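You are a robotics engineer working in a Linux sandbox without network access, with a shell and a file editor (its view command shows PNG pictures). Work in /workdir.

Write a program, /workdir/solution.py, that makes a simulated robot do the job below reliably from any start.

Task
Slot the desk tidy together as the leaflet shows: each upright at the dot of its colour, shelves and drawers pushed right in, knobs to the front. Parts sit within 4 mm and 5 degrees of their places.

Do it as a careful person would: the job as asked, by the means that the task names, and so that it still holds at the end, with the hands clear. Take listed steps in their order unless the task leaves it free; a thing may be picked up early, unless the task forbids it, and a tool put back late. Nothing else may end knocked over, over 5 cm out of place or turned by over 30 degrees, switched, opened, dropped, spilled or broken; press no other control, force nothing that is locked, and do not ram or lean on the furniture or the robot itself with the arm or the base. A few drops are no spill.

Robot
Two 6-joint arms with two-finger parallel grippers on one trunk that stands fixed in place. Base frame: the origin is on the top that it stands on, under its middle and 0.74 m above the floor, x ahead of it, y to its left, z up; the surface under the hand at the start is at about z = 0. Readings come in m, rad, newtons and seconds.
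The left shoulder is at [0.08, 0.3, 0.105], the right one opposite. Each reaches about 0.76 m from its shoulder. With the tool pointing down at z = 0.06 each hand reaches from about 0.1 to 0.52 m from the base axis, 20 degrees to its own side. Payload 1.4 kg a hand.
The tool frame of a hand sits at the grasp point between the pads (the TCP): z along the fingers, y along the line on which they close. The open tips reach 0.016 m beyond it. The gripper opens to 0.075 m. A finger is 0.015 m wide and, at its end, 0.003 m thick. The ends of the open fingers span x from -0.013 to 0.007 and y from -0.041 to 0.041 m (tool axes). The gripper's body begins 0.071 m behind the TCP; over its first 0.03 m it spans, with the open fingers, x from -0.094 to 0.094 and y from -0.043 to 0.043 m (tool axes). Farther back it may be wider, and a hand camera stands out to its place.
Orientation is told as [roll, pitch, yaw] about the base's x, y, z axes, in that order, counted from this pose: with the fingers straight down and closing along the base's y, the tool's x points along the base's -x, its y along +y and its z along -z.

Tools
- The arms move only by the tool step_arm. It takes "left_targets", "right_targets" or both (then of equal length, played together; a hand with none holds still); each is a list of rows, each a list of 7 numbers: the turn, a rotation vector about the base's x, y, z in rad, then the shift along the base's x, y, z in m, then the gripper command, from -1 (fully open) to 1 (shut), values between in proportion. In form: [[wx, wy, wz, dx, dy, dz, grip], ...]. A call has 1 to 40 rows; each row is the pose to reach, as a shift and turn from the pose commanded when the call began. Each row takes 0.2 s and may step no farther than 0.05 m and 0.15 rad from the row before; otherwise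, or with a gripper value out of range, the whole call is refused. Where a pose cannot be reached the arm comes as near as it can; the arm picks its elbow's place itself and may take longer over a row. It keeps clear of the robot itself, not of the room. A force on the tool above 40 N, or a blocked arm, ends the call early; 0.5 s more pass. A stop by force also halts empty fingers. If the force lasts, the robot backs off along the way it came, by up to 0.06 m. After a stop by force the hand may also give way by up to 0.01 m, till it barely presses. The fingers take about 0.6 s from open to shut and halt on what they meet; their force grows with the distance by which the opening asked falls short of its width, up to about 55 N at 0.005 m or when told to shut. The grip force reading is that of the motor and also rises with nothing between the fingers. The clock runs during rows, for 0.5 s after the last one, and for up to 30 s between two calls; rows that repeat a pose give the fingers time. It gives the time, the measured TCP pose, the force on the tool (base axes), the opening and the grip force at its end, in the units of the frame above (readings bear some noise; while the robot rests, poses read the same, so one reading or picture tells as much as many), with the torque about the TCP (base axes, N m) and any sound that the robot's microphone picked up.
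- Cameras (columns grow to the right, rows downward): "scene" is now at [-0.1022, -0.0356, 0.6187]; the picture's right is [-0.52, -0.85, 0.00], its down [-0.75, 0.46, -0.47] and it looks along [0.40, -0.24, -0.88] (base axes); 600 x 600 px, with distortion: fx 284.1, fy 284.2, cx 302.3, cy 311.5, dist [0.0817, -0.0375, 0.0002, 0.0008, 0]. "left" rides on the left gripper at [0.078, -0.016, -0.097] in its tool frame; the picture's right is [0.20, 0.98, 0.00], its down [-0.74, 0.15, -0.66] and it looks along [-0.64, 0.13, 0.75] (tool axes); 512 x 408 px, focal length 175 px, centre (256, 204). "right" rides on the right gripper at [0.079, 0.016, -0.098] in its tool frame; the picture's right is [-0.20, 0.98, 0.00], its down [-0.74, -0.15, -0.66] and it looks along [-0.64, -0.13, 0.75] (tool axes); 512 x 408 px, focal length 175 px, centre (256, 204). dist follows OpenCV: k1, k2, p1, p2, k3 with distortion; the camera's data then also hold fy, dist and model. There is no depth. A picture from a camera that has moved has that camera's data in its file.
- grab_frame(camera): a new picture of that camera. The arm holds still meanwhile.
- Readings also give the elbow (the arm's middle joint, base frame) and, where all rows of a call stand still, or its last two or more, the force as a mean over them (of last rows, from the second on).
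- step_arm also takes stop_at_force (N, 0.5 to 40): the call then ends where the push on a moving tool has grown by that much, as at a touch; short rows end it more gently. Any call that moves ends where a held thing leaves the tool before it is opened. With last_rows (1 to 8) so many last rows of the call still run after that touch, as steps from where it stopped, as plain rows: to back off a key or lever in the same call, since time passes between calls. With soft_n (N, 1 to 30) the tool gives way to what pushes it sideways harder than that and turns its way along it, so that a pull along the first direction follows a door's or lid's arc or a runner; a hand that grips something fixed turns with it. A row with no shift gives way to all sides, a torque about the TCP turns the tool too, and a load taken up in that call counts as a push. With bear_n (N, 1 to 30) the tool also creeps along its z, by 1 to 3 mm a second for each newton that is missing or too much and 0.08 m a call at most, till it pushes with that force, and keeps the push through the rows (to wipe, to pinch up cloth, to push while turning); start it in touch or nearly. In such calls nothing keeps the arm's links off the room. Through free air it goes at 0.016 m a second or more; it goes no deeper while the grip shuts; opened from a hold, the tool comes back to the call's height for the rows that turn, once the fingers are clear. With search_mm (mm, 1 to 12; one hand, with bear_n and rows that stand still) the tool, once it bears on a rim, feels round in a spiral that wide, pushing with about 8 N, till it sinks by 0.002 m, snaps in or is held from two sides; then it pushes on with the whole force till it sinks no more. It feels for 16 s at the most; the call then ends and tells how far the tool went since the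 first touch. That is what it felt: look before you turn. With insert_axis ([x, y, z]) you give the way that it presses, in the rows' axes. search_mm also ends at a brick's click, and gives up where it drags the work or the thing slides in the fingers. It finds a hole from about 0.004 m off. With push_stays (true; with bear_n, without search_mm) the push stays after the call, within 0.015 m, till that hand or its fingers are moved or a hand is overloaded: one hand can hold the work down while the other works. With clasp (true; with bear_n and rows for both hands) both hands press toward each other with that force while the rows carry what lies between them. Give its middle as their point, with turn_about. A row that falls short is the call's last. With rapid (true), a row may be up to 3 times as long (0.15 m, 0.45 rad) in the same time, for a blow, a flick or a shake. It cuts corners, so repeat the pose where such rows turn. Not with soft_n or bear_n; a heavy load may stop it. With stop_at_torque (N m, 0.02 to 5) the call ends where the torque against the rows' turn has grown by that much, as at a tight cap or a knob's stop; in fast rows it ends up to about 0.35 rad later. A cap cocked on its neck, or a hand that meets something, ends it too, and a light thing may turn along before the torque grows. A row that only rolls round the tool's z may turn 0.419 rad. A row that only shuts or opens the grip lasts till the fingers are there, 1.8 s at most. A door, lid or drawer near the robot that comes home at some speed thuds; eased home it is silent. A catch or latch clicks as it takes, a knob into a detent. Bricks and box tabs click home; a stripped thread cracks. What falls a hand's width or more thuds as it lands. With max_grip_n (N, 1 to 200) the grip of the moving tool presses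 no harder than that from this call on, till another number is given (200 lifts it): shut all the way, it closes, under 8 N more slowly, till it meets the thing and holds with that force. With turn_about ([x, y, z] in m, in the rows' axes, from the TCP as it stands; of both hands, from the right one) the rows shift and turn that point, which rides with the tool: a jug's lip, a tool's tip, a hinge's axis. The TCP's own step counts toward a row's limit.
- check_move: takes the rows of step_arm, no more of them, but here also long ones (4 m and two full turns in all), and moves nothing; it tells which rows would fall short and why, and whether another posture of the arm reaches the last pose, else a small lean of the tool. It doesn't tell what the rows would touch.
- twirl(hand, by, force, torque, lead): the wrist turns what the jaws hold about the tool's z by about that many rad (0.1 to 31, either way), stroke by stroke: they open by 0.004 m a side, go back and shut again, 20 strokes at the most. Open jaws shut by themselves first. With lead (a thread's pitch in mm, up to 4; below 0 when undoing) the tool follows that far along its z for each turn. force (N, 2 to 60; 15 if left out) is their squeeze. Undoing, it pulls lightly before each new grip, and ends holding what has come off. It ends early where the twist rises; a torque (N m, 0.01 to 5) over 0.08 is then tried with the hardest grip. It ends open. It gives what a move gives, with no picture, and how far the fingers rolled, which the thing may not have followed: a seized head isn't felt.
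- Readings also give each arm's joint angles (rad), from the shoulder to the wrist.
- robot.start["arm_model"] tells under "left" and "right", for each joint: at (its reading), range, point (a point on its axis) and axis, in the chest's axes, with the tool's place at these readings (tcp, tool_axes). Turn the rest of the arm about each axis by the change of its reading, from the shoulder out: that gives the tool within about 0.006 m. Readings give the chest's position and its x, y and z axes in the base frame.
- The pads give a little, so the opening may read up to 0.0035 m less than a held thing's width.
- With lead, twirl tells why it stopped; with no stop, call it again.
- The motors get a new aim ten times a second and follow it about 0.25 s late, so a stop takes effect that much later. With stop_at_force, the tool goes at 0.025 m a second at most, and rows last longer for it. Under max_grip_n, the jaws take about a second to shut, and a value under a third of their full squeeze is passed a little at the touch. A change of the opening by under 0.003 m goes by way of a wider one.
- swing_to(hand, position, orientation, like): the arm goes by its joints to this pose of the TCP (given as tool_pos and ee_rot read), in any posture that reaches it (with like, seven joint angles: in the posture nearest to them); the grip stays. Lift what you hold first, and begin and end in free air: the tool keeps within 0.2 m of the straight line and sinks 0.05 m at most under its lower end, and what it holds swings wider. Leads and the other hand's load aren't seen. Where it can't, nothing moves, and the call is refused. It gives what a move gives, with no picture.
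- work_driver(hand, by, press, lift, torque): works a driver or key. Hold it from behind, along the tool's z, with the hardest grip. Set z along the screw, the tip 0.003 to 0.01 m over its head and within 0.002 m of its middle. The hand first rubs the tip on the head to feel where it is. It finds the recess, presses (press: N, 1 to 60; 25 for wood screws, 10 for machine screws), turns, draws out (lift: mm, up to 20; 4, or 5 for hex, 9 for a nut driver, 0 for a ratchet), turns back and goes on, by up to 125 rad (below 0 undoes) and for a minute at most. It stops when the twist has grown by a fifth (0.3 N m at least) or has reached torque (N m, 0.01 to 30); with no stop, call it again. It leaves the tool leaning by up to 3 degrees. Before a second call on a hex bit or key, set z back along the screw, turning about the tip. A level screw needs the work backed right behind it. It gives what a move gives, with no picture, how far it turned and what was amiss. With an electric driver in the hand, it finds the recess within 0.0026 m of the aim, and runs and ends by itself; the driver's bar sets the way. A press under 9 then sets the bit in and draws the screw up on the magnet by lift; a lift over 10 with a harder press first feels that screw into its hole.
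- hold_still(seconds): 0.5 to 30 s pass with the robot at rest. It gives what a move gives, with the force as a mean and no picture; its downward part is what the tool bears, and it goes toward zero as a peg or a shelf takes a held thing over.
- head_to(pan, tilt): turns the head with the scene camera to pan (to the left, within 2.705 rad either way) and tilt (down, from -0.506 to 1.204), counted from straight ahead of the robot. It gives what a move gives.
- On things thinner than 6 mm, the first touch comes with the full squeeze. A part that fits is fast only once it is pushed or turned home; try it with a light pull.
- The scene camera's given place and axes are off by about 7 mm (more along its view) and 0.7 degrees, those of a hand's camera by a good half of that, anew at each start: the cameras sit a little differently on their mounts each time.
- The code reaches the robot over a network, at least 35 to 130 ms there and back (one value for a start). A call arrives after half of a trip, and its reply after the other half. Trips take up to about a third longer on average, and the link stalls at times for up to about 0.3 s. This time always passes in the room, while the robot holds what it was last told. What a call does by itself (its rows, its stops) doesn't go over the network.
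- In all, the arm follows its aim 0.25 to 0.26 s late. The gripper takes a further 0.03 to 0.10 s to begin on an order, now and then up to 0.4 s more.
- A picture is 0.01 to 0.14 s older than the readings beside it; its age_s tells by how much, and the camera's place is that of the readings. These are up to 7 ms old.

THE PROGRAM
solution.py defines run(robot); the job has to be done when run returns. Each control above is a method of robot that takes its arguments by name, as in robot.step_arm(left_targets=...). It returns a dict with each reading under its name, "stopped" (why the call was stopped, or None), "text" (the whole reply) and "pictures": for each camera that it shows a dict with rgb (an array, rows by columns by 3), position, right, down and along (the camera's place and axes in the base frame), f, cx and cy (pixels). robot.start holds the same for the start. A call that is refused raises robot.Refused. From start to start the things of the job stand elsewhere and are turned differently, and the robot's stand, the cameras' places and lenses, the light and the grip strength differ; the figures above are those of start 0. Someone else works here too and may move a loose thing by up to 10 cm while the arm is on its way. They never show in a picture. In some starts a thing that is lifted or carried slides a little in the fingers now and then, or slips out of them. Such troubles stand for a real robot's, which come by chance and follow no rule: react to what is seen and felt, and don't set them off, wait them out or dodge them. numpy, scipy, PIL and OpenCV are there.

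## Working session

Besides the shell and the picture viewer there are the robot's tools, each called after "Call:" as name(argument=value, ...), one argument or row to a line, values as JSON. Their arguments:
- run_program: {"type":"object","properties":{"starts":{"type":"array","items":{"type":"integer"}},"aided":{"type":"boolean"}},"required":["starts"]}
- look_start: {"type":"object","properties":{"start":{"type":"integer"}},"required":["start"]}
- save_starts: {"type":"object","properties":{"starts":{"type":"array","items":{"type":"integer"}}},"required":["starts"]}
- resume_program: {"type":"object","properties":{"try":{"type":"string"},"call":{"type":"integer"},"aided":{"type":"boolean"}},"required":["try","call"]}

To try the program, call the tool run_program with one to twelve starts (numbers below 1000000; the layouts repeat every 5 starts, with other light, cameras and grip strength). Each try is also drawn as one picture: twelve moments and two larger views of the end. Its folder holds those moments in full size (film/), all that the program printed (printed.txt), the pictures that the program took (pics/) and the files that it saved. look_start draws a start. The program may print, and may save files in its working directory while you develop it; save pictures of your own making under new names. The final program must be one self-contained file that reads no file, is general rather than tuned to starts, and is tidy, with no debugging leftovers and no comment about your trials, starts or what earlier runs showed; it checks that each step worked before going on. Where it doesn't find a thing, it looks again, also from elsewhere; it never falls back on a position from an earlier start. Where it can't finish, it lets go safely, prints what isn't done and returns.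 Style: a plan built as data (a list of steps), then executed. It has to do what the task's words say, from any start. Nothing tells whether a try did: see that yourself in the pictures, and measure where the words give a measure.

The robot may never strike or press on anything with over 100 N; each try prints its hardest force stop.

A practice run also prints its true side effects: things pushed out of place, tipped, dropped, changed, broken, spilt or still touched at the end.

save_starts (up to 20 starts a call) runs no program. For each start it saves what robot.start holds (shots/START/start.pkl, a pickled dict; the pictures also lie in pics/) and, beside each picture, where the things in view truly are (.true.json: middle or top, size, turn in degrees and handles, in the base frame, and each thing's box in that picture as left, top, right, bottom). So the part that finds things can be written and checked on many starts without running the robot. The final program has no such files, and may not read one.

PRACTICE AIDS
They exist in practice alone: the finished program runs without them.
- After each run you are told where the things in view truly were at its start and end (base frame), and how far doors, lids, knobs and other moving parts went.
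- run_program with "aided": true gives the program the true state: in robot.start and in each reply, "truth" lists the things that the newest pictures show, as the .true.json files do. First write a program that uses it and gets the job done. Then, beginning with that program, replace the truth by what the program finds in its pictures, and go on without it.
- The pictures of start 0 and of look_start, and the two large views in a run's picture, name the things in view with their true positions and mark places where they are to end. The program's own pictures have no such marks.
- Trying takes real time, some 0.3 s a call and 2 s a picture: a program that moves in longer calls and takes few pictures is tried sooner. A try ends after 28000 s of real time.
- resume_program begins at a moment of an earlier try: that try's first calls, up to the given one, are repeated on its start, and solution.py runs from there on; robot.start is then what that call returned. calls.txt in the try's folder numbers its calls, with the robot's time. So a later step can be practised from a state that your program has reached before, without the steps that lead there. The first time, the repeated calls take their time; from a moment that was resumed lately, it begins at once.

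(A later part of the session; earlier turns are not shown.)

```bash
cd /workdir; cat src/e_kin.py src/f_room.py
```

```text
# ---------------------------------------------------------------- the arm's geometry

JOINT_RANGE = np.array([[-2.583, -1.536, 0.035, -1.536, 0.035, -2.06], [3.019, 2.06, 3.054, 1.536, 3.107, 2.06]])
JOINT_LEVER = np.array([0.4, 0.45, 0.4, 0.28, 0.22, 0.12])
TOOL_DOWN = np.diag([-1.0, 1.0, -1.0])
UPPER_ARM, FOREARM, WRIST_DROP = 0.264, np.array([0.245, 0.0, 0.06]), 0.074
TOOL_FROM_WRIST = np.array([0.044, 0.0, 0.1662])
HAND_WEIGHT_AT = np.array([-0.056, 0.0, -0.107, 1.0])
FRICTION = np.array([3.5, 8.1, 8.4, 11.1, 9.7, 9.5]) * 1e-3
FRICTION_PER_LEVER = np.array([0, 23.5, 23.5, 42, 42, 42]) * 1e-3
STIFFNESS = np.array([80, 80, 80, 10, 10, 10.0])
HOME = np.array([0.02, 0.43, 1.33, 1.39, 1.57, 0.02])
COLUMN = Hull(np.r_[grid((-90, 55), (-55, 55), (-105, 35)), grid([85], (-25, 25), (-105, -5))] * MM)


def about(axis, angles):
    """Rotation matrices about one of the three axes."""
    first, second = (axis + 1) % 3, (axis + 2) % 3
    matrix = np.zeros(np.shape(angles) + (3, 3))
    matrix[..., axis, axis] = 1
    matrix[..., first, first] = matrix[..., second, second] = np.cos(angles)
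    matrix[..., second, first] = np.sin(angles)
    matrix[..., first, second] = -np.sin(angles)
    return matrix


class Linkage:
    """Six joint readings to a tool pose and back, for one or many at a time.

    The joints truly stand off their readings by offsets. The tool's place is read about right in the HOME
    posture all the same, so the foot shifts to make up for them there.
    """

    def __init__(self, hand):
        self.side = 1 if hand == "left" else -1
        self.foot, self.offsets = np.array([0.06, 0.3 * self.side, 0.105]), np.zeros(6)

    @property
    def column(self):
        return COLUMN, shift(*self.foot)

    def correct(self, amounts):
        """Adds to the offsets (six amounts, degrees) and to the tool's misplacement at HOME (three, mm)."""
        before = self.pose(HOME)
        self.offsets = self.offsets + amounts[:6] * DEG
        self.foot = self.foot + (before - self.pose(HOME))[:3, 3] + amounts[6:] * MM

    def corrections(self, joints):
        """How the hand moves for each amount of a correction (columns)."""
        twists, at_home = self.twists(joints), self.twists(HOME)
        twists[:3] -= at_home[:3] + cross(at_home[3:].T, self.pose(HOME)[:3, 3]).T
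        return np.c_[twists * DEG, np.eye(6, 3) * MM]

    def unfold(self, joints):
        """The tool's pose, and the places of the shoulder, the elbow and the two wrist joints."""
        q = np.moveaxis(joints + self.offsets, -1, 0)
        swung = about(2, -self.side * q[0])
        wrist = swung @ about(1, q[1] + q[2] + q[3] - np.pi)
        places = [self.foot + 0.02 * swung[..., 0]]
        places.append(places[-1] + UPPER_ARM * (swung @ about(1, q[1]))[..., 2])
        places.append(places[-1] + swung @ about(1, q[1] + q[2] - np.pi / 2) @ FOREARM)
        places.append(places[-1] - WRIST_DROP * wrist[..., 2])
        pose = np.zeros(q.shape[1:] + (4, 4))
        pose[..., :3, :3] = wrist @ about(0, self.side * (q[4] - np.pi / 2)) @ about(2, self.side * q[5]) @ TOOL_DOWN
        pose[..., :3, 3] = places[-1] + pose[..., :3, :3] @ TOOL_FROM_WRIST
        pose[..., 3, 3] = 1
        return pose, np.stack(places, axis=-2)

    def pose(self, joints):
        return self.unfold(joints)[0]

    def twists(self, joints):
        """How the hand moves for a small turn of each joint (columns)."""
        change = (self.pose(joints + 1e-6 * np.eye(6)) @ inverse(self.pose(joints)) - np.eye(4)) / 1e-6
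        return change[:, [0, 1, 2, 2, 0, 1], [3, 3, 3, 1, 2, 0]].T

    def levers(self, joints, point):
        """How a point of the tool moves for a small turn of each joint (columns)."""
        twists = self.twists(joints)
        return twists[:3] + cross(twists[3:].T, apply(self.pose(joints), point)).T

    def friction(self, joints):
        """By how much each joint's command has to lead it: the more, the more of the arm's weight it bears."""
        poses, places = self.unfold(joints + 1e-6 * np.eye(7, 6))
        heights = poses[:, 2] @ HAND_WEIGHT_AT + 1.1 * places[:, 1, 2]
        return FRICTION + FRICTION_PER_LEVER * np.abs(heights[:6] - heights[6]) / 1e-6

    def joints(self, pose):
        """The joint readings at a pose; not-a-number where the arm is too short."""
        wrist = pose[..., :3, 3] - pose[..., :3, :3] @ TOOL_FROM_WRIST - self.foot
        swing = np.arctan2(wrist[..., 1], wrist[..., 0])
        local = about(2, -swing) @ pose[..., :3, :3] @ TOOL_DOWN
        pitch = np.arctan2(local[..., 0, 2], local[..., 2, 2])
        out = norm(wrist[..., :2]) - 0.02 + WRIST_DROP * np.sin(pitch)
        up = wrist[..., 2] + WRIST_DROP * np.cos(pitch)
        span, lower = np.hypot(out, up), norm(FOREARM)
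        with np.errstate(invalid="ignore"):
            raised = np.arccos((UPPER_ARM ** 2 + span ** 2 - lower ** 2) / (2 * UPPER_ARM * span))
            bent = np.arccos((span ** 2 - UPPER_ARM ** 2 - lower ** 2) / (2 * UPPER_ARM * lower))
        shoulder, elbow = np.arctan2(out, up) - raised, bent + np.arctan2(FOREARM[2], FOREARM[0])
        return np.stack([-self.side * swing, shoulder, elbow, pitch + np.pi - shoulder - elbow,
                         np.pi / 2 - self.side * np.arcsin(np.clip(local[..., 1, 2], -1, 1)),
                         self.side * np.arctan2(local[..., 1, 0], local[..., 1, 1])], axis=-1) - self.offsets

    def eased(self, pose, room=0.06):
        """The pose, leaned more or less outward about its tool point, as little as gives the joints some room."""
        outward = (pose[:3, 3] - self.foot) * (1, 1, 0)
        axes = about(2, np.array([0, 40, -40]) * DEG) @ cross(outward, Z) / norm(outward)
        poses = np.array([frame(turn(axis * lean * DEG) @ pose[:3, :3], pose[:3, 3])
                          for lean in range(21) for axis in axes])
        return poses[np.argmax(np.minimum(leeway(self.joints(poses)), room))]


def leeway(joints):
    """How far the nearest joint is from the end of its travel or the arm from full stretch, in rad."""
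    room = np.minimum(joints - JOINT_RANGE[0], JOINT_RANGE[1] - joints)
    room[..., 2] = np.minimum(room[..., 2], joints[..., 2] - 0.5)
    return np.nan_to_num(room.min(-1), nan=-1.0)


# ---------------------------------------------------------------- the things on the table, and ways round them

class Ground:
    """The carrier of a part that lies as it fell."""

    pose = np.eye(4)


class Thing:
    """Something that stands on the table, sits in another thing, is held by an arm or lies on the Ground.

    seat is its pose in its carrier, or as the last picture showed it; place is the best guess from all
    pictures of where it stands on the table.
    """

    def __init__(self, name, shape):
        self.name, self.shape = name, shape
        self.carrier, self.seat, self.place = None, None, None

    def put(self, carrier, seat):
        self.carrier, self.seat = carrier, seat
        self.place = flattened(seat) if carrier is None else None

    def correct(self, amounts):
        if self.place is not None:
            self.put(None, screw(self.twists @ amounts) @ self.place)

    @property
    def twists(self):
        return freedom(self.place, (1, 1, 0), (0, 0, 1))

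    @property
    def pose(self):
        return self.seat if self.carrier is None else self.carrier.pose @ self.seat

    @property
    def root(self):
        return self.carrier.root if isinstance(self.carrier, Thing) else self

    @property
    def middle(self):
        return apply(self.pose, self.shape.middle)

    @property
    def corners(self):
        return apply(self.pose, self.shape.hull.corners)

    @property
    def body(self):
        return self.shape, self.pose

    @property
    def obstacle(self):
        return self.shape.hull, self.pose


def rod(first, last, radius):
    """A hull round a straight stretch."""
    ball = np.r_[np.eye(3), -np.eye(3), grid(*[(-0.6, 0.6)] * 3)] * radius
    return Hull(np.r_[first + ball, last + ball])


LINK_RADIUS, CAMERA_RADIUS, FAR = 0.045, 0.022, 0.04
CAMERA_STALK = np.array([-0.02, 0, -0.13])
TRUNK = [rod(0 * Z, 0.04 * Z, 0.06), rod(0.04 * Z, np.array([-0.12, 0, 0.6]), 0.04)]
WALL = Hull(grid((0.72, 0.9), (-1.5, 1.5), (0, 1.5)))
UNSEEN = Hull(grid((0.15, 0.55), (-1, 1), (0, 0.15)))
LEAFLET_PROFILE = ((0.505, 0), (0.6, 0.27), (0.8, 0.27), (0.8, 0))


def leaflet_zone(right, left):
    """The room that the leaflet would take along a stretch of the table's back."""
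    return Hull(np.array([(x, y, z) for x, z in LEAFLET_PROFILE for y in (right, left)]))


def leaflet_zones(view):
    """The zones at the table's back where a picture does not show bare wood."""
    ys = np.arange(-1, 1, 0.02)
    wood = view.likeness_at(grid(np.arange(0.55, 0.68, 0.02), ys, [0.0]), view.blind)[:, PAINT_INDEX["table"]]
    covered = np.sort(wood.reshape(-1, len(ys)), axis=0)[-2] < 0.5
    ends = np.flatnonzero(np.diff(np.r_[0, covered, 0])).reshape(-1, 2)
    return [leaflet_zone(ys[first] - 0.05, ys[last - 1] + 0.05) for first, last in ends]


@cache
def gripper_hulls(opening_mm):
    return [Hull(lump) for lump in gripper_lumps(opening_mm * MM)]


@cache
def gripper_skin(opening_mm):
    """Points all over the fingers and the gripper's body, in the tool's frame."""
    return np.concatenate([hull.dots((7 if hull.bounds[0, 2] > -0.07 else 16) * MM)
                           for hull in gripper_hulls(opening_mm)])


def gaps_to(obstacles, points, radius=0):
    """For each of some (hull, pose) pairs: the least distance to each row of points with their radii."""
    gaps, radius = np.full((len(obstacles), len(points)), FAR), np.broadcast_to(radius, points.shape[1])
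    by_axis = np.ascontiguousarray(np.moveaxis(points, -1, 0), np.float32)
    reach = (radius + FAR).astype(np.float32)
    for least, (hull, pose) in zip(gaps, obstacles):
        corners, inside = apply(pose, hull.corners).astype(np.float32), True
        for values, low, high in zip(by_axis, corners.min(0), corners.max(0)):
            inside = inside & (values > low - reach) & (values < high + reach)
        row, point = np.nonzero(inside)
        if len(row):
            np.minimum.at(least, row, hull.distance(apply(inverse(pose), points[row, point])) - radius[point])
    return gaps


class Sweep:
    """How near an arm, with its fingers at some opening and its load, comes to the table and some obstacles."""

    def __init__(self, arm, obstacles, opening, load=()):
        self.link, self.obstacles = arm.link, obstacles
        skin = [gripper_skin(round(opening / MM))] + [apply(seat, shape.hull.dots(12 * MM)) for shape, seat in load]
        self.skin = np.concatenate(skin + [np.linspace(arm.mount[:3, 3], CAMERA_STALK, 4)])
        self.radius = np.r_[np.zeros(len(self.skin) - 4), [CAMERA_RADIUS] * 4, [LINK_RADIUS] * 13]

    def gaps(self, joints):
        """The distances to each obstacle, the arm's own column and the table (rows), for rows of joint angles."""
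        pose, places = self.link.unfold(joints)
        steps = np.linspace(0, 1, 6)[:, None]
        points = np.concatenate([apply_each(pose, self.skin),
                                 places[:, :1] + steps[1:] * (places[:, 1:2] - places[:, :1]),
                                 places[:, 1:2] + steps * (places[:, 2:3] - places[:, 1:2]),
                                 places[:, 3:], (places[:, 2:3] + places[:, 3:]) / 2], axis=1)
        own = gaps_to([self.link.column], points[:, :len(self.skin)], self.radius[:len(self.skin)])
        table = (points[..., 2] - self.radius).min(1) + 2 * MM
        return np.vstack([gaps_to(self.obstacles, points, self.radius), own, table])

    def exits(self, joints):
        """Joint angles on straight lines out from a pose: up, and along the gap between the fingers."""
        pose = self.link.pose(joints)
        along = cross(pose[:3, 1], Z)
        poses = [shift(*far * (ahead * along + up * Z)) @ pose @ spin(y=far * lean)
                 for ahead, up in ((0, 1), (1, 0.1), (-1, 0.1), (0.7, 0.7), (-0.7, 0.7))
                 for far in (0.04, 0.1) for lean in (-3, 0, 3)]
        joints = self.link.joints(np.array(poses))
        return joints[leeway(joints) > 0]


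class Route:
    """A search for a way through joint space that keeps a margin, or less from what is near at its ends."""

    def __init__(self, sweep, first, last, margin):
        self.sweep, self.ends, self.margin = sweep, np.array([first, last]), margin
        gaps = sweep.gaps(self.ends)
        self.end_margins = np.minimum(gaps - 3 * MM, gaps / 2)[:, None]
        self.random = np.random.default_rng(0)

    def is_free(self, joints):
        margins = self.end_margins + 0.08 * norm((joints[:, None] - self.ends) * JOINT_LEVER)
        return np.all(self.sweep.gaps(joints) >= np.minimum(margins.min(-1), self.margin), axis=0)

    def joins(self, first, last):
        line = np.linspace(first, last, 2 + int(np.abs(last - first) @ JOINT_LEVER / 0.02))
        return (len(line) <= 8 or self.is_free(line[2::5]).all()) and self.is_free(line).all()

    def grow(self, tree):
        """Adds free branches to a tree, which is a list of ways from its root."""
        tips, count = np.array([way[-1] for way in tree]), 24
        chosen = self.random.integers(len(tree))
        line = self.ends[0] + self.random.uniform(0, 1, (count, 1)) * (self.ends[1] - self.ends[0])
        aims = np.r_[line + self.random.normal((0, -0.3, -0.2, -0.2, 0, 0), (0.4, 0.4, 0.4, 0.6, 0.3, 0.4), (count, 6)),
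                     self.sweep.exits(tips[chosen])[::1 if len(tree) == 1 else 2]]
        parents = norm((aims[:, None] - tips) * JOINT_LEVER).argmin(1)
        parents[count:] = chosen
        steps = np.clip(aims, JOINT_RANGE[0] + 0.04, JOINT_RANGE[1] - 0.04) - tips[parents]
        steps *= np.minimum(1, 0.2 / (np.abs(steps) @ JOINT_LEVER + 1e-9))[:, None]
        lines = tips[parents, None] + np.linspace(0.1, 1, 10)[:, None] * steps[:, None]
        reached = self.is_free(lines.reshape(-1, 6)).reshape(-1, 10).cumprod(1).sum(1)
        grown = [tree[parent] + [line[free - 1]] for parent, line, free in zip(parents, lines, reached) if free > 2]
        tree += grown
        return grown

    def shortened(self, way):
        for _ in range(3):
            points = [*np.linspace(way[:-1], way[1:], 3, endpoint=False, axis=1).reshape(-1, 6), way[-1]]
            way, here = [points[0]], 0
            while here < len(points) - 1:
                farther = range(len(points) - 1, here + 1, -1)
                here = next((k for k in farther if self.joins(points[here], points[k])), here + 1)
                way.append(points[here])
            way = way[::-1]
        return way[::-1]

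    def corners(self, rounds):
        """The corners of a free way, or None."""
        if self.joins(*self.ends):
            return self.ends
        trees = [[[end]] for end in self.ends]
        for side in islice(cycle((0, 1)), rounds):
            grown, others = self.grow(trees[side]), trees[1 - side]
            tips = np.array([way[-1] for way in others])
            for near in [grown[index] for index in self.random.permutation(len(grown))[:8]]:
                far = others[np.argmin(norm((tips - near[-1]) * JOINT_LEVER) + self.random.uniform(0, 0.15, len(tips)))]
                if self.joins(near[-1], far[-1]):
                    return self.shortened((near + far[::-1])[::1 - 2 * side])
        debug("route failed", self.margin, self.end_margins.min(0), [len(tree) for tree in trees], *self.ends)
        return None
```

```bash
cd /workdir; cat src/g_arm.py src/i_survey.py
```

```text
# ---------------------------------------------------------------- moving an arm

WIDEST = 0.075


class Trouble(Exception):
    """A step cannot go on as it was meant to."""


class Arm:
    """One arm, steered by its joints. told is the linkage as the robot takes it, link as the pictures teach it.

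    aim is the command, less the arm's sag. way tells in which direction each joint last moved, and
    shunned lists postures that did not work.
    """

    def __init__(self, robot, hand):
        self.robot, self.hand = robot, hand
        self.told, self.link = Linkage(hand), Linkage(hand)
        self.take(robot.start)
        self.aim, self.way = self.joints, np.zeros(6)
        self.width, self.shunned = self.opening, np.empty((0, 6))
        self.given_mount = inverse(self.pose) @ View(robot.start["pictures"][hand]).read
        self.mount, self.calibrated = self.given_mount, False

    def take(self, reply):
        rotation = Rotation.from_euler("xyz", reply[self.hand + "_ee_rot"]).as_matrix() @ TOOL_DOWN
        self.joints = self.told.joints(frame(rotation, reply[self.hand + "_tool_pos"]))
        self.opening = reply[self.hand + "_opening"]
        self.force = np.array(reply[self.hand + "_contact_force"])
        self.reply = reply

    @property
    def pose(self):
        return self.link.pose(self.joints)

    @property
    def camera(self):
        return self.pose @ self.mount

    @property
    def twists(self):
        return self.link.corrections(self.joints)

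    @property
    def give(self):
        """Twists for how far the camera may be bent away from its pose in free air."""
        return np.c_[freedom(self.camera, 0.7, 0.1), self.link.twists(self.joints) * 0.2 * DEG]

    def correct(self, amounts):
        self.link.correct(amounts)

    def shun(self, joints):
        self.shunned = np.vstack([self.shunned, joints])

    def send(self, commands):
        """Plays rows of joint angles; tells whether they all ran."""
        commands = list(np.clip(commands, JOINT_RANGE[0] + 0.005, JOINT_RANGE[1] - 0.005))
        while commands:
            rows = [self.aim]
            while commands and len(rows) <= 40:
                step = pose_twist(inverse(self.told.pose(rows[-1])) @ self.told.pose(commands[0]))
                size = max(norm(step[:3]) / 0.042, norm(step[3:]) / 0.13)
                rows.append(commands.pop(0) if size <= 1 else rows[-1] + (commands[0] - rows[-1]) / np.ceil(size))
            start, *poses = self.told.pose(np.array(rows))
            grip = np.clip(1 - 2 * self.width / WIDEST, -1, 1)
            targets = [[*turn_vector(pose @ inverse(start)), *(pose - start)[:3, 3], grip] for pose in poses]
            try:
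                self.take(self.robot.step_arm(**{self.hand + "_targets": np.array(targets).tolist()}))
            except self.robot.Refused as refusal:
                raise Trouble(f"the {self.hand} arm refuses a move") from refusal
            self.aim = rows[-1]
            trace(self)
            if self.reply["stopped"] or "out of reach" in self.reply["text"]:
                self.shun(self.aim)
                self.aim, self.way = self.joints, np.zeros(6)
            if self.reply["stopped"]:
                return False
        return True

    def follow(self, path):
        """Goes along rows of joint angles, leading each joint by what its friction swallows."""
        commands, before = [], self.joints
        for joints in path:
            onward = (joints - before) * self.way > 0
            moving = onward | (np.abs(joints - before) > 1.2e-3)
            self.way = np.where(moving, np.sign(joints - before), self.way)
            before = np.where(moving, joints, before)
            commands.append(joints + self.way * self.link.friction(joints))
        return self.send(commands + commands[-1:])

    def move(self, path):
        """Follows a path through free air, and learns the sag from where the joints come to rest."""
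        if not self.follow(path):
            raise Trouble(f"the {self.hand} arm was stopped on its way")
        self.aim = np.where(self.way != 0, self.joints + self.way * self.link.friction(self.joints), self.aim)

    def solve(self, poses):
        joints = self.link.joints(np.array(poses))
        if leeway(joints).min() < -0.08:
            raise Trouble(f"the {self.hand} arm cannot reach there")
        return joints

    def straight(self, pose, step=0.008):
        """Joint angles along the straight line to a pose."""
        start = self.pose
        twist = pose_twist(inverse(start) @ pose)
        count = 1 + int(max(norm(twist[:3]), 0.2 * norm(twist[3:])) / step)
        return self.solve([between(start, pose, (k + 1) / count) for k in range(count)])

    def glide(self, pose, step=0.008):
        self.move(self.straight(pose, step))

    def settle(self, pose, point=(0, 0, 0), tolerance=0.9 * MM):
        """In free air: goes straight to a pose, and again until a point of the tool is there; gives the miss."""
        for _ in range(4):
            self.glide(pose)
            miss = max(norm(apply(self.pose, point) - apply(pose, point)), 0.12 * turn_between(pose, self.pose))
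            debug("  settle", (self.link.joints(pose) - self.joints) * 1000, self.way, round(miss / MM, 2))
            if miss < tolerance:
                break
        return miss

    def press(self, poses, point, forces):
        """In touch: goes on from the first of some poses, the soft joints wound up to push at a point of the tool."""
        path, commands = self.solve(poses), []
        for before, joints, force in zip(path, path[1:], forces[1:]):
            giving = np.linalg.solve(self.link.twists(joints), np.r_[force * 0.3 * MM, 0, 0, 0])
            lead = np.clip((joints - before + giving) / 6e-4, -1, 1) * self.link.friction(joints)
            commands.append(joints + lead + force @ self.link.levers(joints, point) / STIFFNESS)
        self.way = np.zeros(6)
        if not self.send(commands + commands[-1:]):
            raise Trouble(f"the {self.hand} arm was stopped")

    def relax(self):
        self.way = np.zeros(6)
        self.send([self.joints] * 2)

    def set_fingers(self, width):
        if width != self.width:
            self.width = width
            self.send([self.aim] * 3)

    def find_fingers(self, view):
        """Learns from a picture of the open fingers where the camera truly sits."""
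        view.pose = self.given_mount
        fingers = [(Wires(finger_lines(self.hand, self.opening)), np.eye(4))]
        fit = Fit(view, fingers, freedom(view.pose, (3, 3, 5), 0.3), reach=30)
        debug("fingers", self.hand, round(fit.quality, 2), tw(inverse(view.pose) @ inverse(fit.motion) @ view.pose))
        if fit.quality > 0.6:
            self.mount, self.calibrated = inverse(fit.motion) @ self.given_mount, True

    def look(self):
        view = View(self.robot.grab_frame(camera=self.hand)["pictures"][self.hand])
        self.joints = self.told.joints(view.read @ inverse(self.given_mount))
        if not self.calibrated and self.opening > 0.06:
            self.find_fingers(view)
        view.pose = self.camera
        view.blind = view.covered(apply(self.pose, gripper_lumps(self.opening)), 1)
        return view

    def hulls(self):
        pose, places = self.link.unfold(self.joints)
        links = [rod(first, last, LINK_RADIUS) for first, last in zip(places, places[1:])]
        hand = [*gripper_hulls(round(self.opening / MM)), rod(self.mount[:3, 3], CAMERA_STALK, CAMERA_RADIUS)]
        return [(hull, np.eye(4)) for hull in links] + [(hull, pose) for hull in hand] + [self.link.column]

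    def covers(self, view, rim):
        """The pixels of another camera's picture that this arm may hide."""
        return view.covered([apply(pose, hull.corners) for hull, pose in self.hulls()], rim)


class Head:
    """The scene camera, with what the pictures teach about how it sits."""

    def __init__(self, robot, arms):
        self.robot, self.arms = robot, arms
        self.read, self.fix = np.eye(4), np.eye(4)

    @property
    def camera(self):
        return self.read @ self.fix

    @property
    def twists(self):
        return freedom(self.camera, 1, 1)

    @property
    def give(self):
        return freedom(self.camera, 0.7, 0.1)

    def correct(self, amounts):
        self.fix = self.fix @ twist_pose(amounts * np.repeat((MM, DEG), 3))

    def look(self):
        view = View(self.robot.grab_frame(camera="scene")["pictures"]["scene"])
        self.read = view.read
        view.pose = self.camera
        view.blind = np.any([arm.covers(view, 4) for arm in self.arms], axis=0)
        return view


# ---------------------------------------------------------------- the first look round

ASIDE = np.array([0.9, 0.6, 0.7, 1.3, 1.57, 0.0])


def clear_the_view(bench):
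    for arm in bench.arms:
        arm.find_fingers(View(bench.robot.start["pictures"][arm.hand]))
        arm.glide(arm.link.eased(shift(z=0.09) @ arm.pose), 0.015)
        arm.glide(arm.link.eased(shift(z=0.03) @ arm.pose, 0.3), 0.02)
    bench.stand_back()


def views_of_the_table(bench):
    """Cameras in turn, with the area to search: the head with the arms moved aside or itself turned, then the hands."""
    pan, tilt = bench.robot.start["head pan, tilt"]
    yield bench.head, TABLE
    for arm in sorted(bench.arms, key=lambda arm: -arm.link.side * pan):
        bench.travel(arm, ASIDE)
        yield bench.head, TABLE
        bench.park(arm)
    for swing in (0.6, -0.6, 0):
        bench.robot.head_to(pan=pan + swing, tilt=tilt)
        yield bench.head, TABLE
    for y in sorted((0, -0.3, 0.3, -0.6, 0.6), key=lambda y: -y * pan):
        for arm, pose in islice(bench.viewpoints(np.array([0.3, y, 0.14]), 0.2), 2):
            bench.reach(arm, pose)
            yield arm, np.c_[TABLE[:, 0], (y - 0.25, y + 0.25)]


def sort_uprights(bench, view):
    """Reads the colour on top of each upright in the holder; tells whether all four are plain."""
    uprights = [bench.things[colour + " upright"] for colour in SLOT_X]
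    seats, mark = [upright.seat for upright in uprights], grid((-1.5, 0, 1.5), (5, 9, 13), [148]) * MM
    votes = np.array([view.likeness_at(apply(upright.pose, mark), view.blind).mean(0) for upright in uprights])
    votes = votes[:, [PAINT_INDEX[colour] for colour in SLOT_X]]
    order = max(permutations(range(4)), key=lambda order: votes[order, range(4)].sum())
    debug("colours", order, votes[order, range(4)], votes.sum())
    for upright, place in zip(uprights, order):
        upright.seat = seats[place]
    return np.sort(votes[order, range(4)])[1] > 0.15


def survey(bench, step):
    clear_the_view(bench)
    missing, doubtful = [bench.things[name] for name in STANDING], []
    for eye, area in views_of_the_table(bench):
        view = eye.look()
        for root in missing:
            if 0 < bench.find(eye, view, root, area) < (0.5 if eye is bench.head else 1):
                doubtful.append(root)
        missing = [root for root in missing if root.place is None]
        if not missing:
            break
    else:
        raise Trouble("not found: " + ", ".join(root.name for root in missing))
    for root in doubtful:
        bench.inspect(root)
    bench.inspect(bench.things["short holder"], partial(sort_uprights, bench))
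    bench.inspect(bench.base)


# ---------------------------------------------------------------- a part that has got away

def find_fallen(bench, part, spots):
    """Looks from more and more sides round some spots how a part lies; tells whether it was made out."""
    others = [thing for thing in bench.known() if thing is not part]
    lumps = [thing.corners for thing in others if thing.shape.paint != PAINT_INDEX["pine"]]
    lumps += [zone.corners for zone in bench.zones if part.shape.paint == PAINT_INDEX["white"]]
    views, before, quality = [bench.head.look()], part.body, 0
    for spot, lean, margin in zip(cycle(spots), (15, 30, 0, 45), (0.18, 0.18, 0.3, 0.3)):
        x, y, _ = part.middle if quality > 0.5 else spot
        for arm, pose in islice(bench.viewpoints(np.array([x, y, 0.13]), 0.12, None, lean), 3):
            bench.reach(arm, pose)
            views.append(arm.look())
            keep("drop " + part.name, views[-1], [before], [thing.body for thing in others])
        area = np.clip([np.min(spots, axis=0)[:2] - margin, np.max(spots, axis=0)[:2] + margin], *TABLE)
        quality, pose = likely_lie(views, before, [thing.body for thing in others], lumps, area,
                                   0.2 if part is bench.base else 0.03)
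        part.seat = pose if quality > 0.5 else before[1]
        part.seat = shift(z=-min(part.corners[:, 2].min(), 0)) @ part.seat
        debug("FALLEN", part.name, round(quality, 2), tw(part.pose), part.middle)
        if quality > SURE:
            break
    return quality > 0.5


def seek(bench, part, *spots):
    """Finds a part that may have left its place or seat, or have been lost at some other spots."""
    if isinstance(part.carrier, Thing) and all(norm((spot - part.middle)[:2]) < 0.025 for spot in spots):
        with suppress(Trouble):
            return bench.inspect(part.root, lambda view: bench.refit(view, part, SEATED, 0.6))
    part.put(Ground, part.pose)
    bench.stand_back()
    bench.glance()
    if not find_fallen(bench, part, [*spots, part.middle]):
        raise Trouble(f"the {part.name} is not to be found")
    if part.name in STANDING and apart(part.pose, flattened(part.pose)) < 0.011:
        bench.stand(part, flattened(part.pose), 4)
```

```bash
cd /workdir; cat src/h_bench.py src/j_kinds.py
```

```text
# ---------------------------------------------------------------- what is known of the table

PARKED = np.array([-0.3, -0.87, 1.9, -0.5, 1.57, 0.0])
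PARKED_ARM = Hull(grid((-0.2, 0.14), (0.22, 0.38), (0, 0.7)))
SHELVES = ("shelf 1", "shelf 2", "shelf 3")
STANDING = ("base", "long holder", "short holder", "shelf rest", "pink drawer", "mint drawer", "purple drawer")
SEATED = ((1, 1, 0.3), 0.7), ((4, 4, 1), (2, 2, 3))
UNSEATED = (2, 1.5), (5, 3), (9, 4)


def grip_pose(point, facing, lean):
    """A tool pose at a point (mm): camera facing that way round z, fingers leaning the same way (degrees)."""
    return at(*point) @ spin(z=facing * DEG) @ spin(y=-lean * DEG) @ frame(TOOL_DOWN)


def hand_room(arm, poses):
    """For many tool poses: the joints' leeway, or less near the robot's own body and in shunned postures."""
    joints = arm.link.joints(poses)
    told, places = arm.told.unfold(np.nan_to_num(joints))
    points = np.stack([places[..., 2, :], places[..., 3, :], (told @ arm.mount)[..., :3, 3], told[..., :3, 3]], axis=-2)
    trunk = np.hypot(points[..., 0] + 0.22 * np.maximum(points[..., 2] - 0.04, 0), points[..., 1]) - 0.04
    gaps = np.min([trunk, COLUMN.distance(points - arm.told.foot),
                   PARKED_ARM.distance(points * (1, -arm.link.side, 1))], axis=0)
    gaps -= (LINK_RADIUS, LINK_RADIUS, CAMERA_RADIUS, 0.03)
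    shunned = np.any(norm((joints[..., None, :] - arm.shunned) * JOINT_LEVER) < 0.025, axis=-1)
    return np.minimum(np.minimum(leeway(joints), 4 * gaps.min(-1)), np.where(shunned, -0.035, 1))


def unpacked_kit():
    """All things by name, the parts sitting in their holders."""
    shapes = {"base": base_shape(), "back board": board_shape(), "panda rail": rail_shape(),
              "lemon panel": panel_shape(), "shelf rest": rest_shape(),
              "long holder": Shape([block(-125, 125, -55, 55, 0, 20, "pine")]),
              "short holder": Shape([block(-80, 80, -50, 50, 0, 20, "pine")])}
    for colour, grooves in zip(SLOT_X, ((0, 1), (1, "panel"), ("panel", 2), (2, 0))):
        shapes[colour + " upright"] = upright_shape(colour, *grooves)
    shapes.update({name: shelf_shape() for name in SHELVES})
    shapes.update({paint + " drawer": drawer_shape(paint) for paint in ("pink", "mint", "purple")})
    things = {name: Thing(name, shape) for name, shape in shapes.items()}
    for name, seat in (("lemon panel", at(0, -36, 5)), ("panda rail", at(0, 0, 5)), ("back board", at(0, 36, 0))):
        things[name].put(things["long holder"], seat)
    for colour, x in zip(SLOT_X, (-57, -19, 19, 57)):
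        things[colour + " upright"].put(things["short holder"], at(x))
    for name, x in zip(SHELVES, (-88, 0, 88)):
        things[name].put(things["shelf rest"], at(x, 0, 14))
    return things


class Doubt:
    """The joint uncertainty (mm, degrees) of the arms' offsets, the scene camera's seat and the things' places."""

    def __init__(self, spreads):
        ends = np.cumsum([len(values) for values in spreads.values()])
        self.span = {owner: np.arange(end - len(spreads[owner]), end) for owner, end in zip(spreads, ends)}
        self.matrix = np.diag(np.concatenate(list(spreads.values())) ** 2.0)

    def widen(self, owner, spreads):
        self.matrix[self.span[owner], self.span[owner]] += np.square(spreads)

    def rows(self, eye, thing):
        """How each error would move a thing in the picture of a camera, as twists."""
        rows = np.zeros((6, len(self.matrix)))
        rows[:, self.span[eye]], rows[:, self.span[thing]] = -eye.twists, thing.twists
        return rows

    def spreads(self, owner):
        """Independent corrections (columns), each one spread large."""
        return np.linalg.cholesky(self.matrix[np.ix_(self.span[owner], self.span[owner])])

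    def tilt(self, eye):
        """By how many degrees a camera may be turned from its pose."""
        return np.linalg.norm(eye.twists[3:] @ self.spreads(eye)) / np.sqrt(3) / DEG

    def explains(self, eye, thing, twist, noise):
        rows = self.rows(eye, thing)
        return twist @ np.linalg.solve(rows @ self.matrix @ rows.T + noise, twist) < 20

    def learn(self, eye, thing, twist, noise):
        """Shares out a seen misplacement among its likely causes; a surprising one means that the thing moved."""
        rows = self.rows(eye, thing)
        for spread in (0, 3, 10, 60):
            self.widen(thing, (spread, spread, spread / 2))
            if self.explains(eye, thing, twist, noise):
                break
        else:
            rows[:, self.span[eye]] = 0
        expected = rows @ self.matrix @ rows.T + noise
        debug("  learn", thing.name, spread, round(twist @ np.linalg.solve(expected, twist), 1))
        gain = np.linalg.solve(expected, rows @ self.matrix).T
        self.matrix = self.matrix - gain @ expected @ gain.T
        for owner, span in self.span.items():
            owner.correct(gain[span] @ twist)


class Bench:
    """The arms, the things, and the looking and travelling that every step needs.

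    hold is the hold on the part that is being carried, if any; fitted tells which part each step has put in.
    """

    def __init__(self, robot):
        self.robot = robot
        self.arms = [Arm(robot, hand) for hand in HANDS]
        self.things = unpacked_kit()
        self.base, self.hold, self.fitted = self.things["base"], None, {}
        self.head, self.zones = Head(robot, self.arms), [leaflet_zone(-1, 1)]
        self.doubt = Doubt({self.head: (6, 6, 9, 0.7, 0.7, 0.7),
                            **{arm: (0.7, 0.7, 1, 3, 2.3, 3.3, 2, 2, 2) for arm in self.arms},
                            **{thing: (0, 0, 0) for thing in self.things.values()}})

    def known(self):
        return [thing for thing in self.things.values() if thing.root.seat is not None]

    def standing(self):
        return [thing for thing in self.known() if thing.carrier is None]

    def carried(self, carrier):
        return [thing for thing in self.things.values() if thing.carrier is carrier]

    def loose(self, names):
        """Those of some parts that are not in the tidy yet."""
        return [self.things[name] for name in names if self.things[name].carrier is not self.base]

    def group(self, root, pose):
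        """The bodies of a thing and of what sits in it, if it stood at a pose."""
        return [(root.shape, pose)] + [(thing.shape, pose @ thing.seat) for thing in self.carried(root)]

    def strangers(self, root):
        return [thing.body for thing in self.known() if thing.root is not root]

    def other(self, arm):
        return self.arms[1 - self.arms.index(arm)]

    def obstacles(self, but=()):
        unseen = [UNSEEN] * (len(self.known()) < len(self.things))
        fixtures = [(hull, np.eye(4)) for hull in (*TRUNK, WALL, *self.zones, *unseen)]
        busy = [hull for arm in self.arms if self.carried(arm) and arm not in but for hull in arm.hulls()]
        return fixtures + busy + [thing.obstacle for thing in self.known() if thing not in but]

    # ------------------------------------------------------------ travelling

    def travel(self, arm, joints):
        load = self.carried(arm)
        sweep = Sweep(arm, self.obstacles(load + self.arms) + self.other(arm).hulls(), max(arm.opening, arm.width),
                      [(thing.shape, thing.seat) for thing in load])
        for margin, rounds in ((0.025, 24), (0.016, 50), (0.009, 120)):
            corners = Route(sweep, arm.joints, joints, margin).corners(rounds)
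            if corners is not None:
                break
        else:
            raise Trouble(f"there is no free way for the {arm.hand} arm")
        debug("travel", arm.hand, margin, len(corners), round(norm(np.diff(corners, axis=0) * JOINT_LEVER).sum(), 2), joints)
        path = []
        for first, last in zip(corners, corners[1:]):
            count = 4 + int(norm((last - first) * JOINT_LEVER) / 0.026)
            path += list(first + np.sin(np.linspace(0, np.pi / 2, count + 1)[1:, None]) ** 2 * (last - first))
        arm.move(path)

    def park(self, arm):
        if np.abs(arm.joints - PARKED).max() > 0.15:
            self.travel(arm, PARKED)

    def stand_back(self):
        for arm in self.arms:
            self.park(arm)

    def reach(self, arm, pose):
        """Takes a hand to a pose, or one leaned a little from it, with the other arm out of the way if idle."""
        if not self.carried(self.other(arm)):
            self.park(self.other(arm))
        self.travel(arm, arm.solve(arm.link.eased(pose)))

    # ------------------------------------------------------------ looking

    def stand(self, thing, pose, spread):
        """Takes a thing to stand at a pose, give or take some millimetres."""
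        thing.put(None, pose)
        self.doubt.widen(thing, (spread, spread, spread / 2))

    def locate(self, view, root, area, tilt):
        """The likeliest pose of a thing in an area of the table, and the share of its outline that is found there."""
        others, found = self.strangers(root), [(0.0, 0.0, np.eye(4))]
        hidden = view.blind | view.covered([apply(pose, shape.hull.corners) for shape, pose in others], 0)
        turned = spin(z=-np.pi / 2 if root.place is None else heading(root.place))
        for colour, place in likely_places(view, self.group(root, turned), hidden, area, 4):
            place = place @ turned
            pixels_per_mm = view.pixels_per_mm(apply(place, root.shape.middle))
            twists = freedom(place, (4 + tilt, 4 + tilt, 4 * tilt), (tilt, tilt, 5))
            fit = Fit(view, self.group(root, place), twists, others, round(4 + (8 + 3 * tilt) * pixels_per_mm))
            if colour > 0.12 and fit.count > 30:
                found.append((fit.quality + colour, fit.quality, fit.motion @ place))
            debug("   candidate", round(colour, 2), round(fit.quality, 2), fit.count, tw(place), tw(fit.motion @ place))
        _, quality, pose = max(found, key=itemgetter(0))
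        debug("locate", root.name, round(quality, 2), tw(pose))
        return pose, quality

    def find(self, eye, view, root, area=None, play=1):
        """Finds a standing thing in a camera's picture and learns from that; gives the share of its outline seen.

        It is sought where it stood, then in an area of the table (two corners) or else round its old place.
        play is how much the camera may be bent away from its pose, counted from that of a hand in free air.
        """
        noise = eye.give @ eye.give.T * play ** 2

        def aligned():
            view.pose = eye.camera
            rows, loose = self.doubt.rows(eye, root), freedom(root.place, (3, 3, 0), (0, 0, 1.2))
            spread = rows @ self.doubt.matrix @ rows.T + noise + loose @ loose.T
            fit = Fit(view, self.group(root, root.place), np.linalg.cholesky(spread), self.strangers(root),
                      6 if eye is self.head else 16)
            debug("find", getattr(eye, "hand", "head"), root.name, round(fit.quality, 2), fit.count, tw(inverse(root.place) @ fit.motion @ root.place))
            keep("find", view, self.group(root, root.place), self.strangers(root), fit)
            return fit

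        fit = None if root.place is None else aligned()
        if fit is None or fit.quality < 0.6:
            area = root.place[:2, 3] + [[-0.13], [0.13]] if area is None else area
            pose, quality = self.locate(view, root, area, max(self.doubt.tilt(eye), 0.7))
            if quality > max(LIKELY, fit.quality + 0.08 if fit else 0):
                debug("PLACED", root.name, tw(pose), tw(root.place) if fit else "")
                if fit is None or not self.doubt.explains(eye, root, unscrew(pose @ inverse(root.place)), 25 * noise):
                    self.stand(root, pose, 60)
                self.doubt.learn(eye, root, unscrew(pose @ inverse(root.place)), 25 * noise)
                fit = aligned()
        if fit is None or not fit.is_likely:
            return 0.0
        seen = inverse(view.pose) @ fit.motion @ root.place
        self.doubt.widen(root, (0.3, 0.3, 0.1))
        self.doubt.widen(eye, 0.01 if eye is self.head else 0.08)
        self.doubt.learn(eye, root, unscrew(fit.motion), (fit.doubt + noise) * (SURE / fit.quality) ** 4)
        view.pose = eye.camera
        root.seat = root.place if eye is self.head else view.pose @ seen
        debug("  offsets", eye.link.offsets / DEG if eye is not self.head else tw(eye.fix), "place", tw(root.place)[[0, 1, 5]], "seen", tw(inverse(root.place) @ root.seat))
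        return fit.quality

    def glance(self, area=None):
        """Looks over the whole table for things that are no longer where they were."""
        view = self.head.look()
        for root in self.standing():
            self.find(self.head, view, root, area)
        self.zones = leaflet_zones(view)
        debug("zones", [zone.bounds[:, 1].round(2) for zone in self.zones])

    def sight(self, arm, root, play=1):
        """Finds a thing that sits in no other in a new picture of a hand's camera; gives that picture or None."""
        view = arm.look()
        if root.carrier is not None:
            view.blind |= self.other(arm).covers(view, 1)
            return view if self.refit(view, root, UNSEATED, 0.5) else None
        if self.doubt.tilt(arm) > 1.2:
            spreads, groups = self.doubt.spreads(arm), [self.group(thing, thing.place) for thing in self.standing()]
            arm.correct(spreads @ likely_bearing(view, groups, arm.twists @ spreads))
            debug("bearing", arm.hand, arm.link.offsets / DEG)
        return view if self.find(arm, view, root, play=play) else None

    def refit(self, view, part, spreads, least_quality):
        """Corrects a part's seat by a picture, trying wider (mm, degrees) spreads as needed; tells if it was found."""
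        others, fits = [thing.body for thing in self.known() if thing is not part], []
        pixels_per_mm = view.pixels_per_mm(part.middle)
        for shifts, turns in spreads:
            reach = round(3 + 2 * pixels_per_mm * (np.max(shifts) + np.max(turns)))
            fits.append(Fit(view, [part.body], freedom(part.pose, shifts, turns), others, reach))
            debug("  refit", part.name, round(fits[-1].quality, 2), fits[-1].count, tw(inverse(part.pose) @ fits[-1].motion @ part.pose))
            keep("refit", view, [part.body], others, fits[-1])
            if fits[-1].quality > SURE:
                break
        fit = fits[int(np.argmax([fit.quality - 0.04 * rank for rank, fit in enumerate(fits)]))]
        if fit.quality > least_quality:
            part.seat = part.seat @ inverse(part.pose) @ fit.motion @ part.pose
        return fit.quality > least_quality

    def viewpoints(self, point, size=0.0, facing=None, best_lean=15):
        """Hands and free poses, the best first, from which a thing of some size at a point can be seen."""
        options = []
        for arm, swing, lean, far in product(self.arms, range(-80, 81, 20), range(-15, 61, 15), (0.07, 0.11, 0.17)):
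            outward = (point - arm.link.foot)[:2]
            ahead = np.arctan2(outward[1], outward[0]) if facing is None else facing
            pose = grip_pose(point / MM, ahead / DEG + swing, lean) @ shift(-0.2 * size, 0, -far)
            room = hand_room(arm, pose)
            if room > 0.05 and not self.carried(arm):
                cost = 0.003 * abs(lean - best_lean) + 0.002 * abs(swing) + 0.6 * abs(far - 0.1) + 0.3 * norm(outward)
                options.append((min(room, 0.15) - cost, arm, pose))
        given = []
        for arm, pose in best_first(options):
            if (all(apart(pose, earlier) > 0.08 for earlier in given)
                    and Sweep(arm, self.obstacles(), arm.width).gaps(arm.solve([pose])).min() > 0.025):
                given.append(pose)
                yield arm, pose

    def inspect(self, root, accept=lambda view: True):
        """Looks at a standing thing from close by, from several sides if need be."""
        height = max(apply(pose, shape.hull.corners)[:, 2].max() for shape, pose in self.group(root, np.eye(4)))
        for _ in range(2):
            for arm, pose in islice(self.viewpoints(apply(root.pose, 0.7 * height * Z), height), 3):
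                self.reach(arm, pose)
                view = self.sight(arm, root)
                if view and accept(view):
                    return
            self.stand_back()
            self.glance(TABLE)
        raise Trouble(f"the {root.name} cannot be made out")


# ---------------------------------------------------------------- how each kind of part is held and fitted

@dataclass(frozen=True, eq=False)
class Grip:
    """The tool's pose on a part, the fingers' opening round it and on it (mm), the most that it is worth,
    and the direction in which the open fingers come off."""

    pose: np.ndarray
    opening: float
    thickness: float
    worth: float = 0.25
    way_out: tuple = (0, 0, 1)


@dataclass(frozen=True, eq=False)
class Kind:
    """Lengths are in mm, angles in degrees and forces in N; poses and points are in the part's own frame.

    grips serve for fitting the part, spare_grips and waists only for moving it; lift takes it out of its holder.
    end is the middle of the end that goes in first, with x across the part's thickness, y along the end and
    z the way in. half is that end's half size, depth the way from the slot's mouth to home, and least_hold
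    how far it has to be in before it is let go. push_at is where the fingertips push it home.
    The rest tells a Tuck how to go about it: which corners may lead, how the part is tilted and set in from
    the walls, from how far it comes, how it touches and pushes, and how it is shifted in each new try.
    """

    grips: list
    lift: float
    end: np.ndarray = None
    half: tuple = (0, 0)
    depth: float = 0
    least_hold: float = 0
    run_up: float = 6
    stand_off: float = 0
    corners: tuple = ((1, 1), (-1, -1), (1, -1), (-1, 1))
    tilt: tuple = (6, 0)
    inset: tuple = (3, 0)
    backing: float = 0
    weigh: float = 0
    touch: tuple = (1.5, 1.5)
    force: float = 1.5
    wiggle: float = 0.7
    push_at: tuple = None
    spare_grips: tuple = ()
    waists: tuple = ()
    offsets: tuple = (0, 0, -1, 1, 1, -1, 0, 0)
    straddle: float = 0

    @property
    def slides_level(self):
        return abs(self.end[2, 2]) < 0.5


def end_frame(point, across, way):
    return at(*point) @ frame(np.c_[across, cross(way, across), way])


def plate_grips(opening, *rows):
    """Grips from above on a plate that faces y, looking along it either way: (offset, height, lean)."""
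    return [Grip(grip_pose((side * x, 0, z), 90 - 90 * side, lean), opening, 6)
            for x, z, lean in rows for side in (1, -1)]


def tip_grips(point, leans, *sizes, facing=90):
    """Grips told by the point where the fingertips come."""
    return [Grip(grip_pose(point, facing, lean) @ at(z=-16), *sizes) for lean in leans]


def waists(axis, thickness, *points):
    """Places at which a part is so thick along an axis, and may be pinched from any side."""
    return [(axis, thickness, point) for point in points]


@cache
def pinches(kind, shape):
    """The grips on a part's waists with which the open hand stays off the part."""
    grips = []
    for (axis, thickness, point), lean, roll in product(kind.waists, np.arange(0, 360, 22.5) * DEG, (0, np.pi)):
        opening, depth = min(thickness + 20, 75), 3 - 6 * min(abs(np.sin(lean)), abs(np.cos(lean)))
        pose = end_frame(point, np.roll(axis, -1), np.roll(axis, 1)) @ spin(y=lean) @ spin(z=roll) @ at(z=depth - 16)
        edges = np.concatenate([apply(inverse(pose @ at(z=-back)), shape.points) for back in (0, 10, 25)])
        if min(hull.distance(edges).min() for hull in gripper_hulls(opening)) > 2 * MM:
            grips.append(Grip(pose, opening, thickness, 0.25 * (opening - thickness) / 20 + 0.05, tuple(-pose[:3, 2])))
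    return grips


def slot_grips(x, y, leans, *sizes):
    """Grips on the base with the fingers in two of its slots."""
    return [Grip(grip_pose((x, side * y - 3, 24), -90 * side, lean), *sizes) for lean in leans for side in (-1, 1)]


BASE = Kind(
    grips=slot_grips(0, 0, (0, 12, 22, 30, -15), 69, 64) + slot_grips(-66.5, 0, (0, 15, -15), 56, 51, 0.06)
    + slot_grips(66.5, 0, (0, 15, -15), 56, 51, 0.06),
    lift=25)

BOARD = Kind(
    grips=plate_grips(24, (-10, 92, 12), (-10, 92, 0), (-10, 92, 25), (-10, 108, 38), (-10, 108, -12), (-10, 108, 50),
                      (-50, 92, 12), (-50, 108, 38)),
    lift=26, end=end_frame((0, 0, 6), Y, -Z), half=(3, 80), depth=14, least_hold=14, tilt=(7, 3), inset=(3, 4),
    push_at=(0, 0, 124), waists=waists(Y, 6, *grid((-78, 0, 78), [0], (35, 100))))

BOARD_TOP = replace(BOARD, end=end_frame((0, -3, 116), X, -Y), depth=6, force=1, push_at=(0, 3, 118))

UPRIGHT = Kind(
    grips=[Grip(grip_pose((0, y, z), facing, lean), 24, 9) for y, z, facing, lean in (
        (-8, 122, 90, 12), (-8, 124, 90, 0), (-12, 118, 90, 25), (-15, 115, 90, 37), (-20, 110, 90, 50),
        (-25, 105, 90, 62), (8, 126, -90, 0), (8, 126, -90, 15), (8, 126, -90, 30))],
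    lift=26, end=end_frame((0, -3, 6), X, -Z), half=(4.5, 33), depth=14, least_hold=14, stand_off=25,
    corners=((1, 1), (-1, 1)), tilt=(7, 7), backing=6, wiggle=1.2, push_at=(0, 9, 148),
    waists=waists(Y, 66, (0, -3, 10)) + waists(X, 9, *grid([0], (-22, 22), (35, 83)), (0, 0, 126)))

RAIL = Kind(
    grips=plate_grips(24, (0, 48, 15), (0, 48, 0), (-10, 42, 15), (0, 48, 30), (0, 48, 45), (0, 50, 55), (0, 35, 0),
                      (0, 35, 12), (-60, 32, 30), (-60, 32, 45)),
    lift=26, end=end_frame((0, 0, 14), Y, -Z), half=(3, 100), depth=14, least_hold=12, run_up=20, tilt=(8, 0),
    wiggle=0.5, push_at=(0, 0, 66), offsets=(0, 2, -2, 0, -3.5, 3.5, 1, -1), straddle=14,
    waists=waists(Z, 40, *grid((-66, 66), [0], [20])) + waists(Y, 6, *grid((-70, 0, 70), [0], [20])))

PANEL = Kind(
    grips=plate_grips(22, (0, 56, 28), (-10, 58, 15), (-15, 45, 15), (-15, 45, 30), (-22, 68, 0), (0, 56, 45),
                      (-20, 34, 15), (8, 35, 0), (0, 35, 10)),
    lift=26, end=end_frame((0, 0, 0), Y, -Z), half=(3, 35), depth=103, least_hold=25, run_up=8, corners=((1, 1),),
    tilt=(1.5, 0), inset=(2, 0), touch=(-1, 0), push_at=(0, 0, 62),
    waists=waists(X, 70, (0, 0, 12), (0, 0, 37)) + waists(Z, 63, (0, 0, 31.5))
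    + waists(Y, 6, *grid((-18, 18), [0], (18, 52))))

SHELF = Kind(
    grips=[grip for lean, y in ((25, -39), (15, -39), (35, -37), (5, -38), (45, -34.5))
           for grip in tip_grips((0, y, -5), [lean], 72, 57)],
    lift=22, end=end_frame((0, 45, 3), -Z, Y), half=(3, 28.5), depth=90, least_hold=22, corners=((1, 1), (-1, 1)),
    tilt=(7, 0), touch=(3, 1), force=1, wiggle=1.2, push_at=(0, -45, 3),
    spare_grips=tip_grips((0, 38, -2), (0, -15, 15, -30), 72, 57)
    + tip_grips((0, 0, 2), (0, 15, 30, -15), 72, 57, 0.03),
    waists=waists(X, 57, *grid([0], (-28, 0, 28), [3])) + waists(Z, 6, *grid((-12, 12), (-28, 28), [3])))

DRAWER = Kind(
    grips=tip_grips((0, -32, 8), (25, 35, 15, 45, 5), 68, 49),
    lift=22, end=end_frame((0, 44, 17.5), X, Y), half=(24.5, 17.5), depth=89, least_hold=34, corners=((1, 1), (-1, 1)),
    tilt=(6, 6), inset=(2, 5), weigh=0.8, touch=(4, 0.6), force=1, push_at=(0, -56, 18),
    spare_grips=tip_grips((0, 0, 8), (0, 20, -20, 40), 68, 49) + tip_grips((0, 30, 8), (0, -20, -35), 68, 49)
    + [grip for x in (-23, 23) for grip in tip_grips((x, 0, 19), (0, 20, -20, 40), 16, 3, 0.05)]
    + [grip for facing in (0, 180) for grip in tip_grips((0, 42.5, 19), (0, 20), 16, 3, 0.05, facing=facing)],
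    waists=waists(X, 49, *grid([0], (-28, 0, 28), [17])) + waists(Z, 35, *grid((-12, 12), (-28, 28), [17.5])))


@dataclass(frozen=True, eq=False)
class Step:
    """One line of the plan: an action, and for a part: which ones would do, their kind and the home in the base."""

    title: str
    action: object
    parts: tuple = ()
    kind: Kind = None
    home: np.ndarray = None

    @cached_property
    def mouth(self):
        """Where the part's leading end enters, in the base's frame."""
        return self.home @ self.kind.end @ at(z=-self.kind.depth)

    def seat(self, depth, corner=(0, 0)):
        """The part's pose in the base at some depth, tilted so that a corner leads."""
        tilt = np.multiply(self.kind.tilt, corner) * DEG
        return self.mouth @ at(z=depth) @ spin(tilt[1], -tilt[0]) @ inverse(self.kind.end)

    def depth_of(self, seat):
        """How far in the middle of the leading end is, for a pose of the part in the base."""
        return (inverse(self.mouth) @ seat @ self.kind.end)[2, 3] / MM
```

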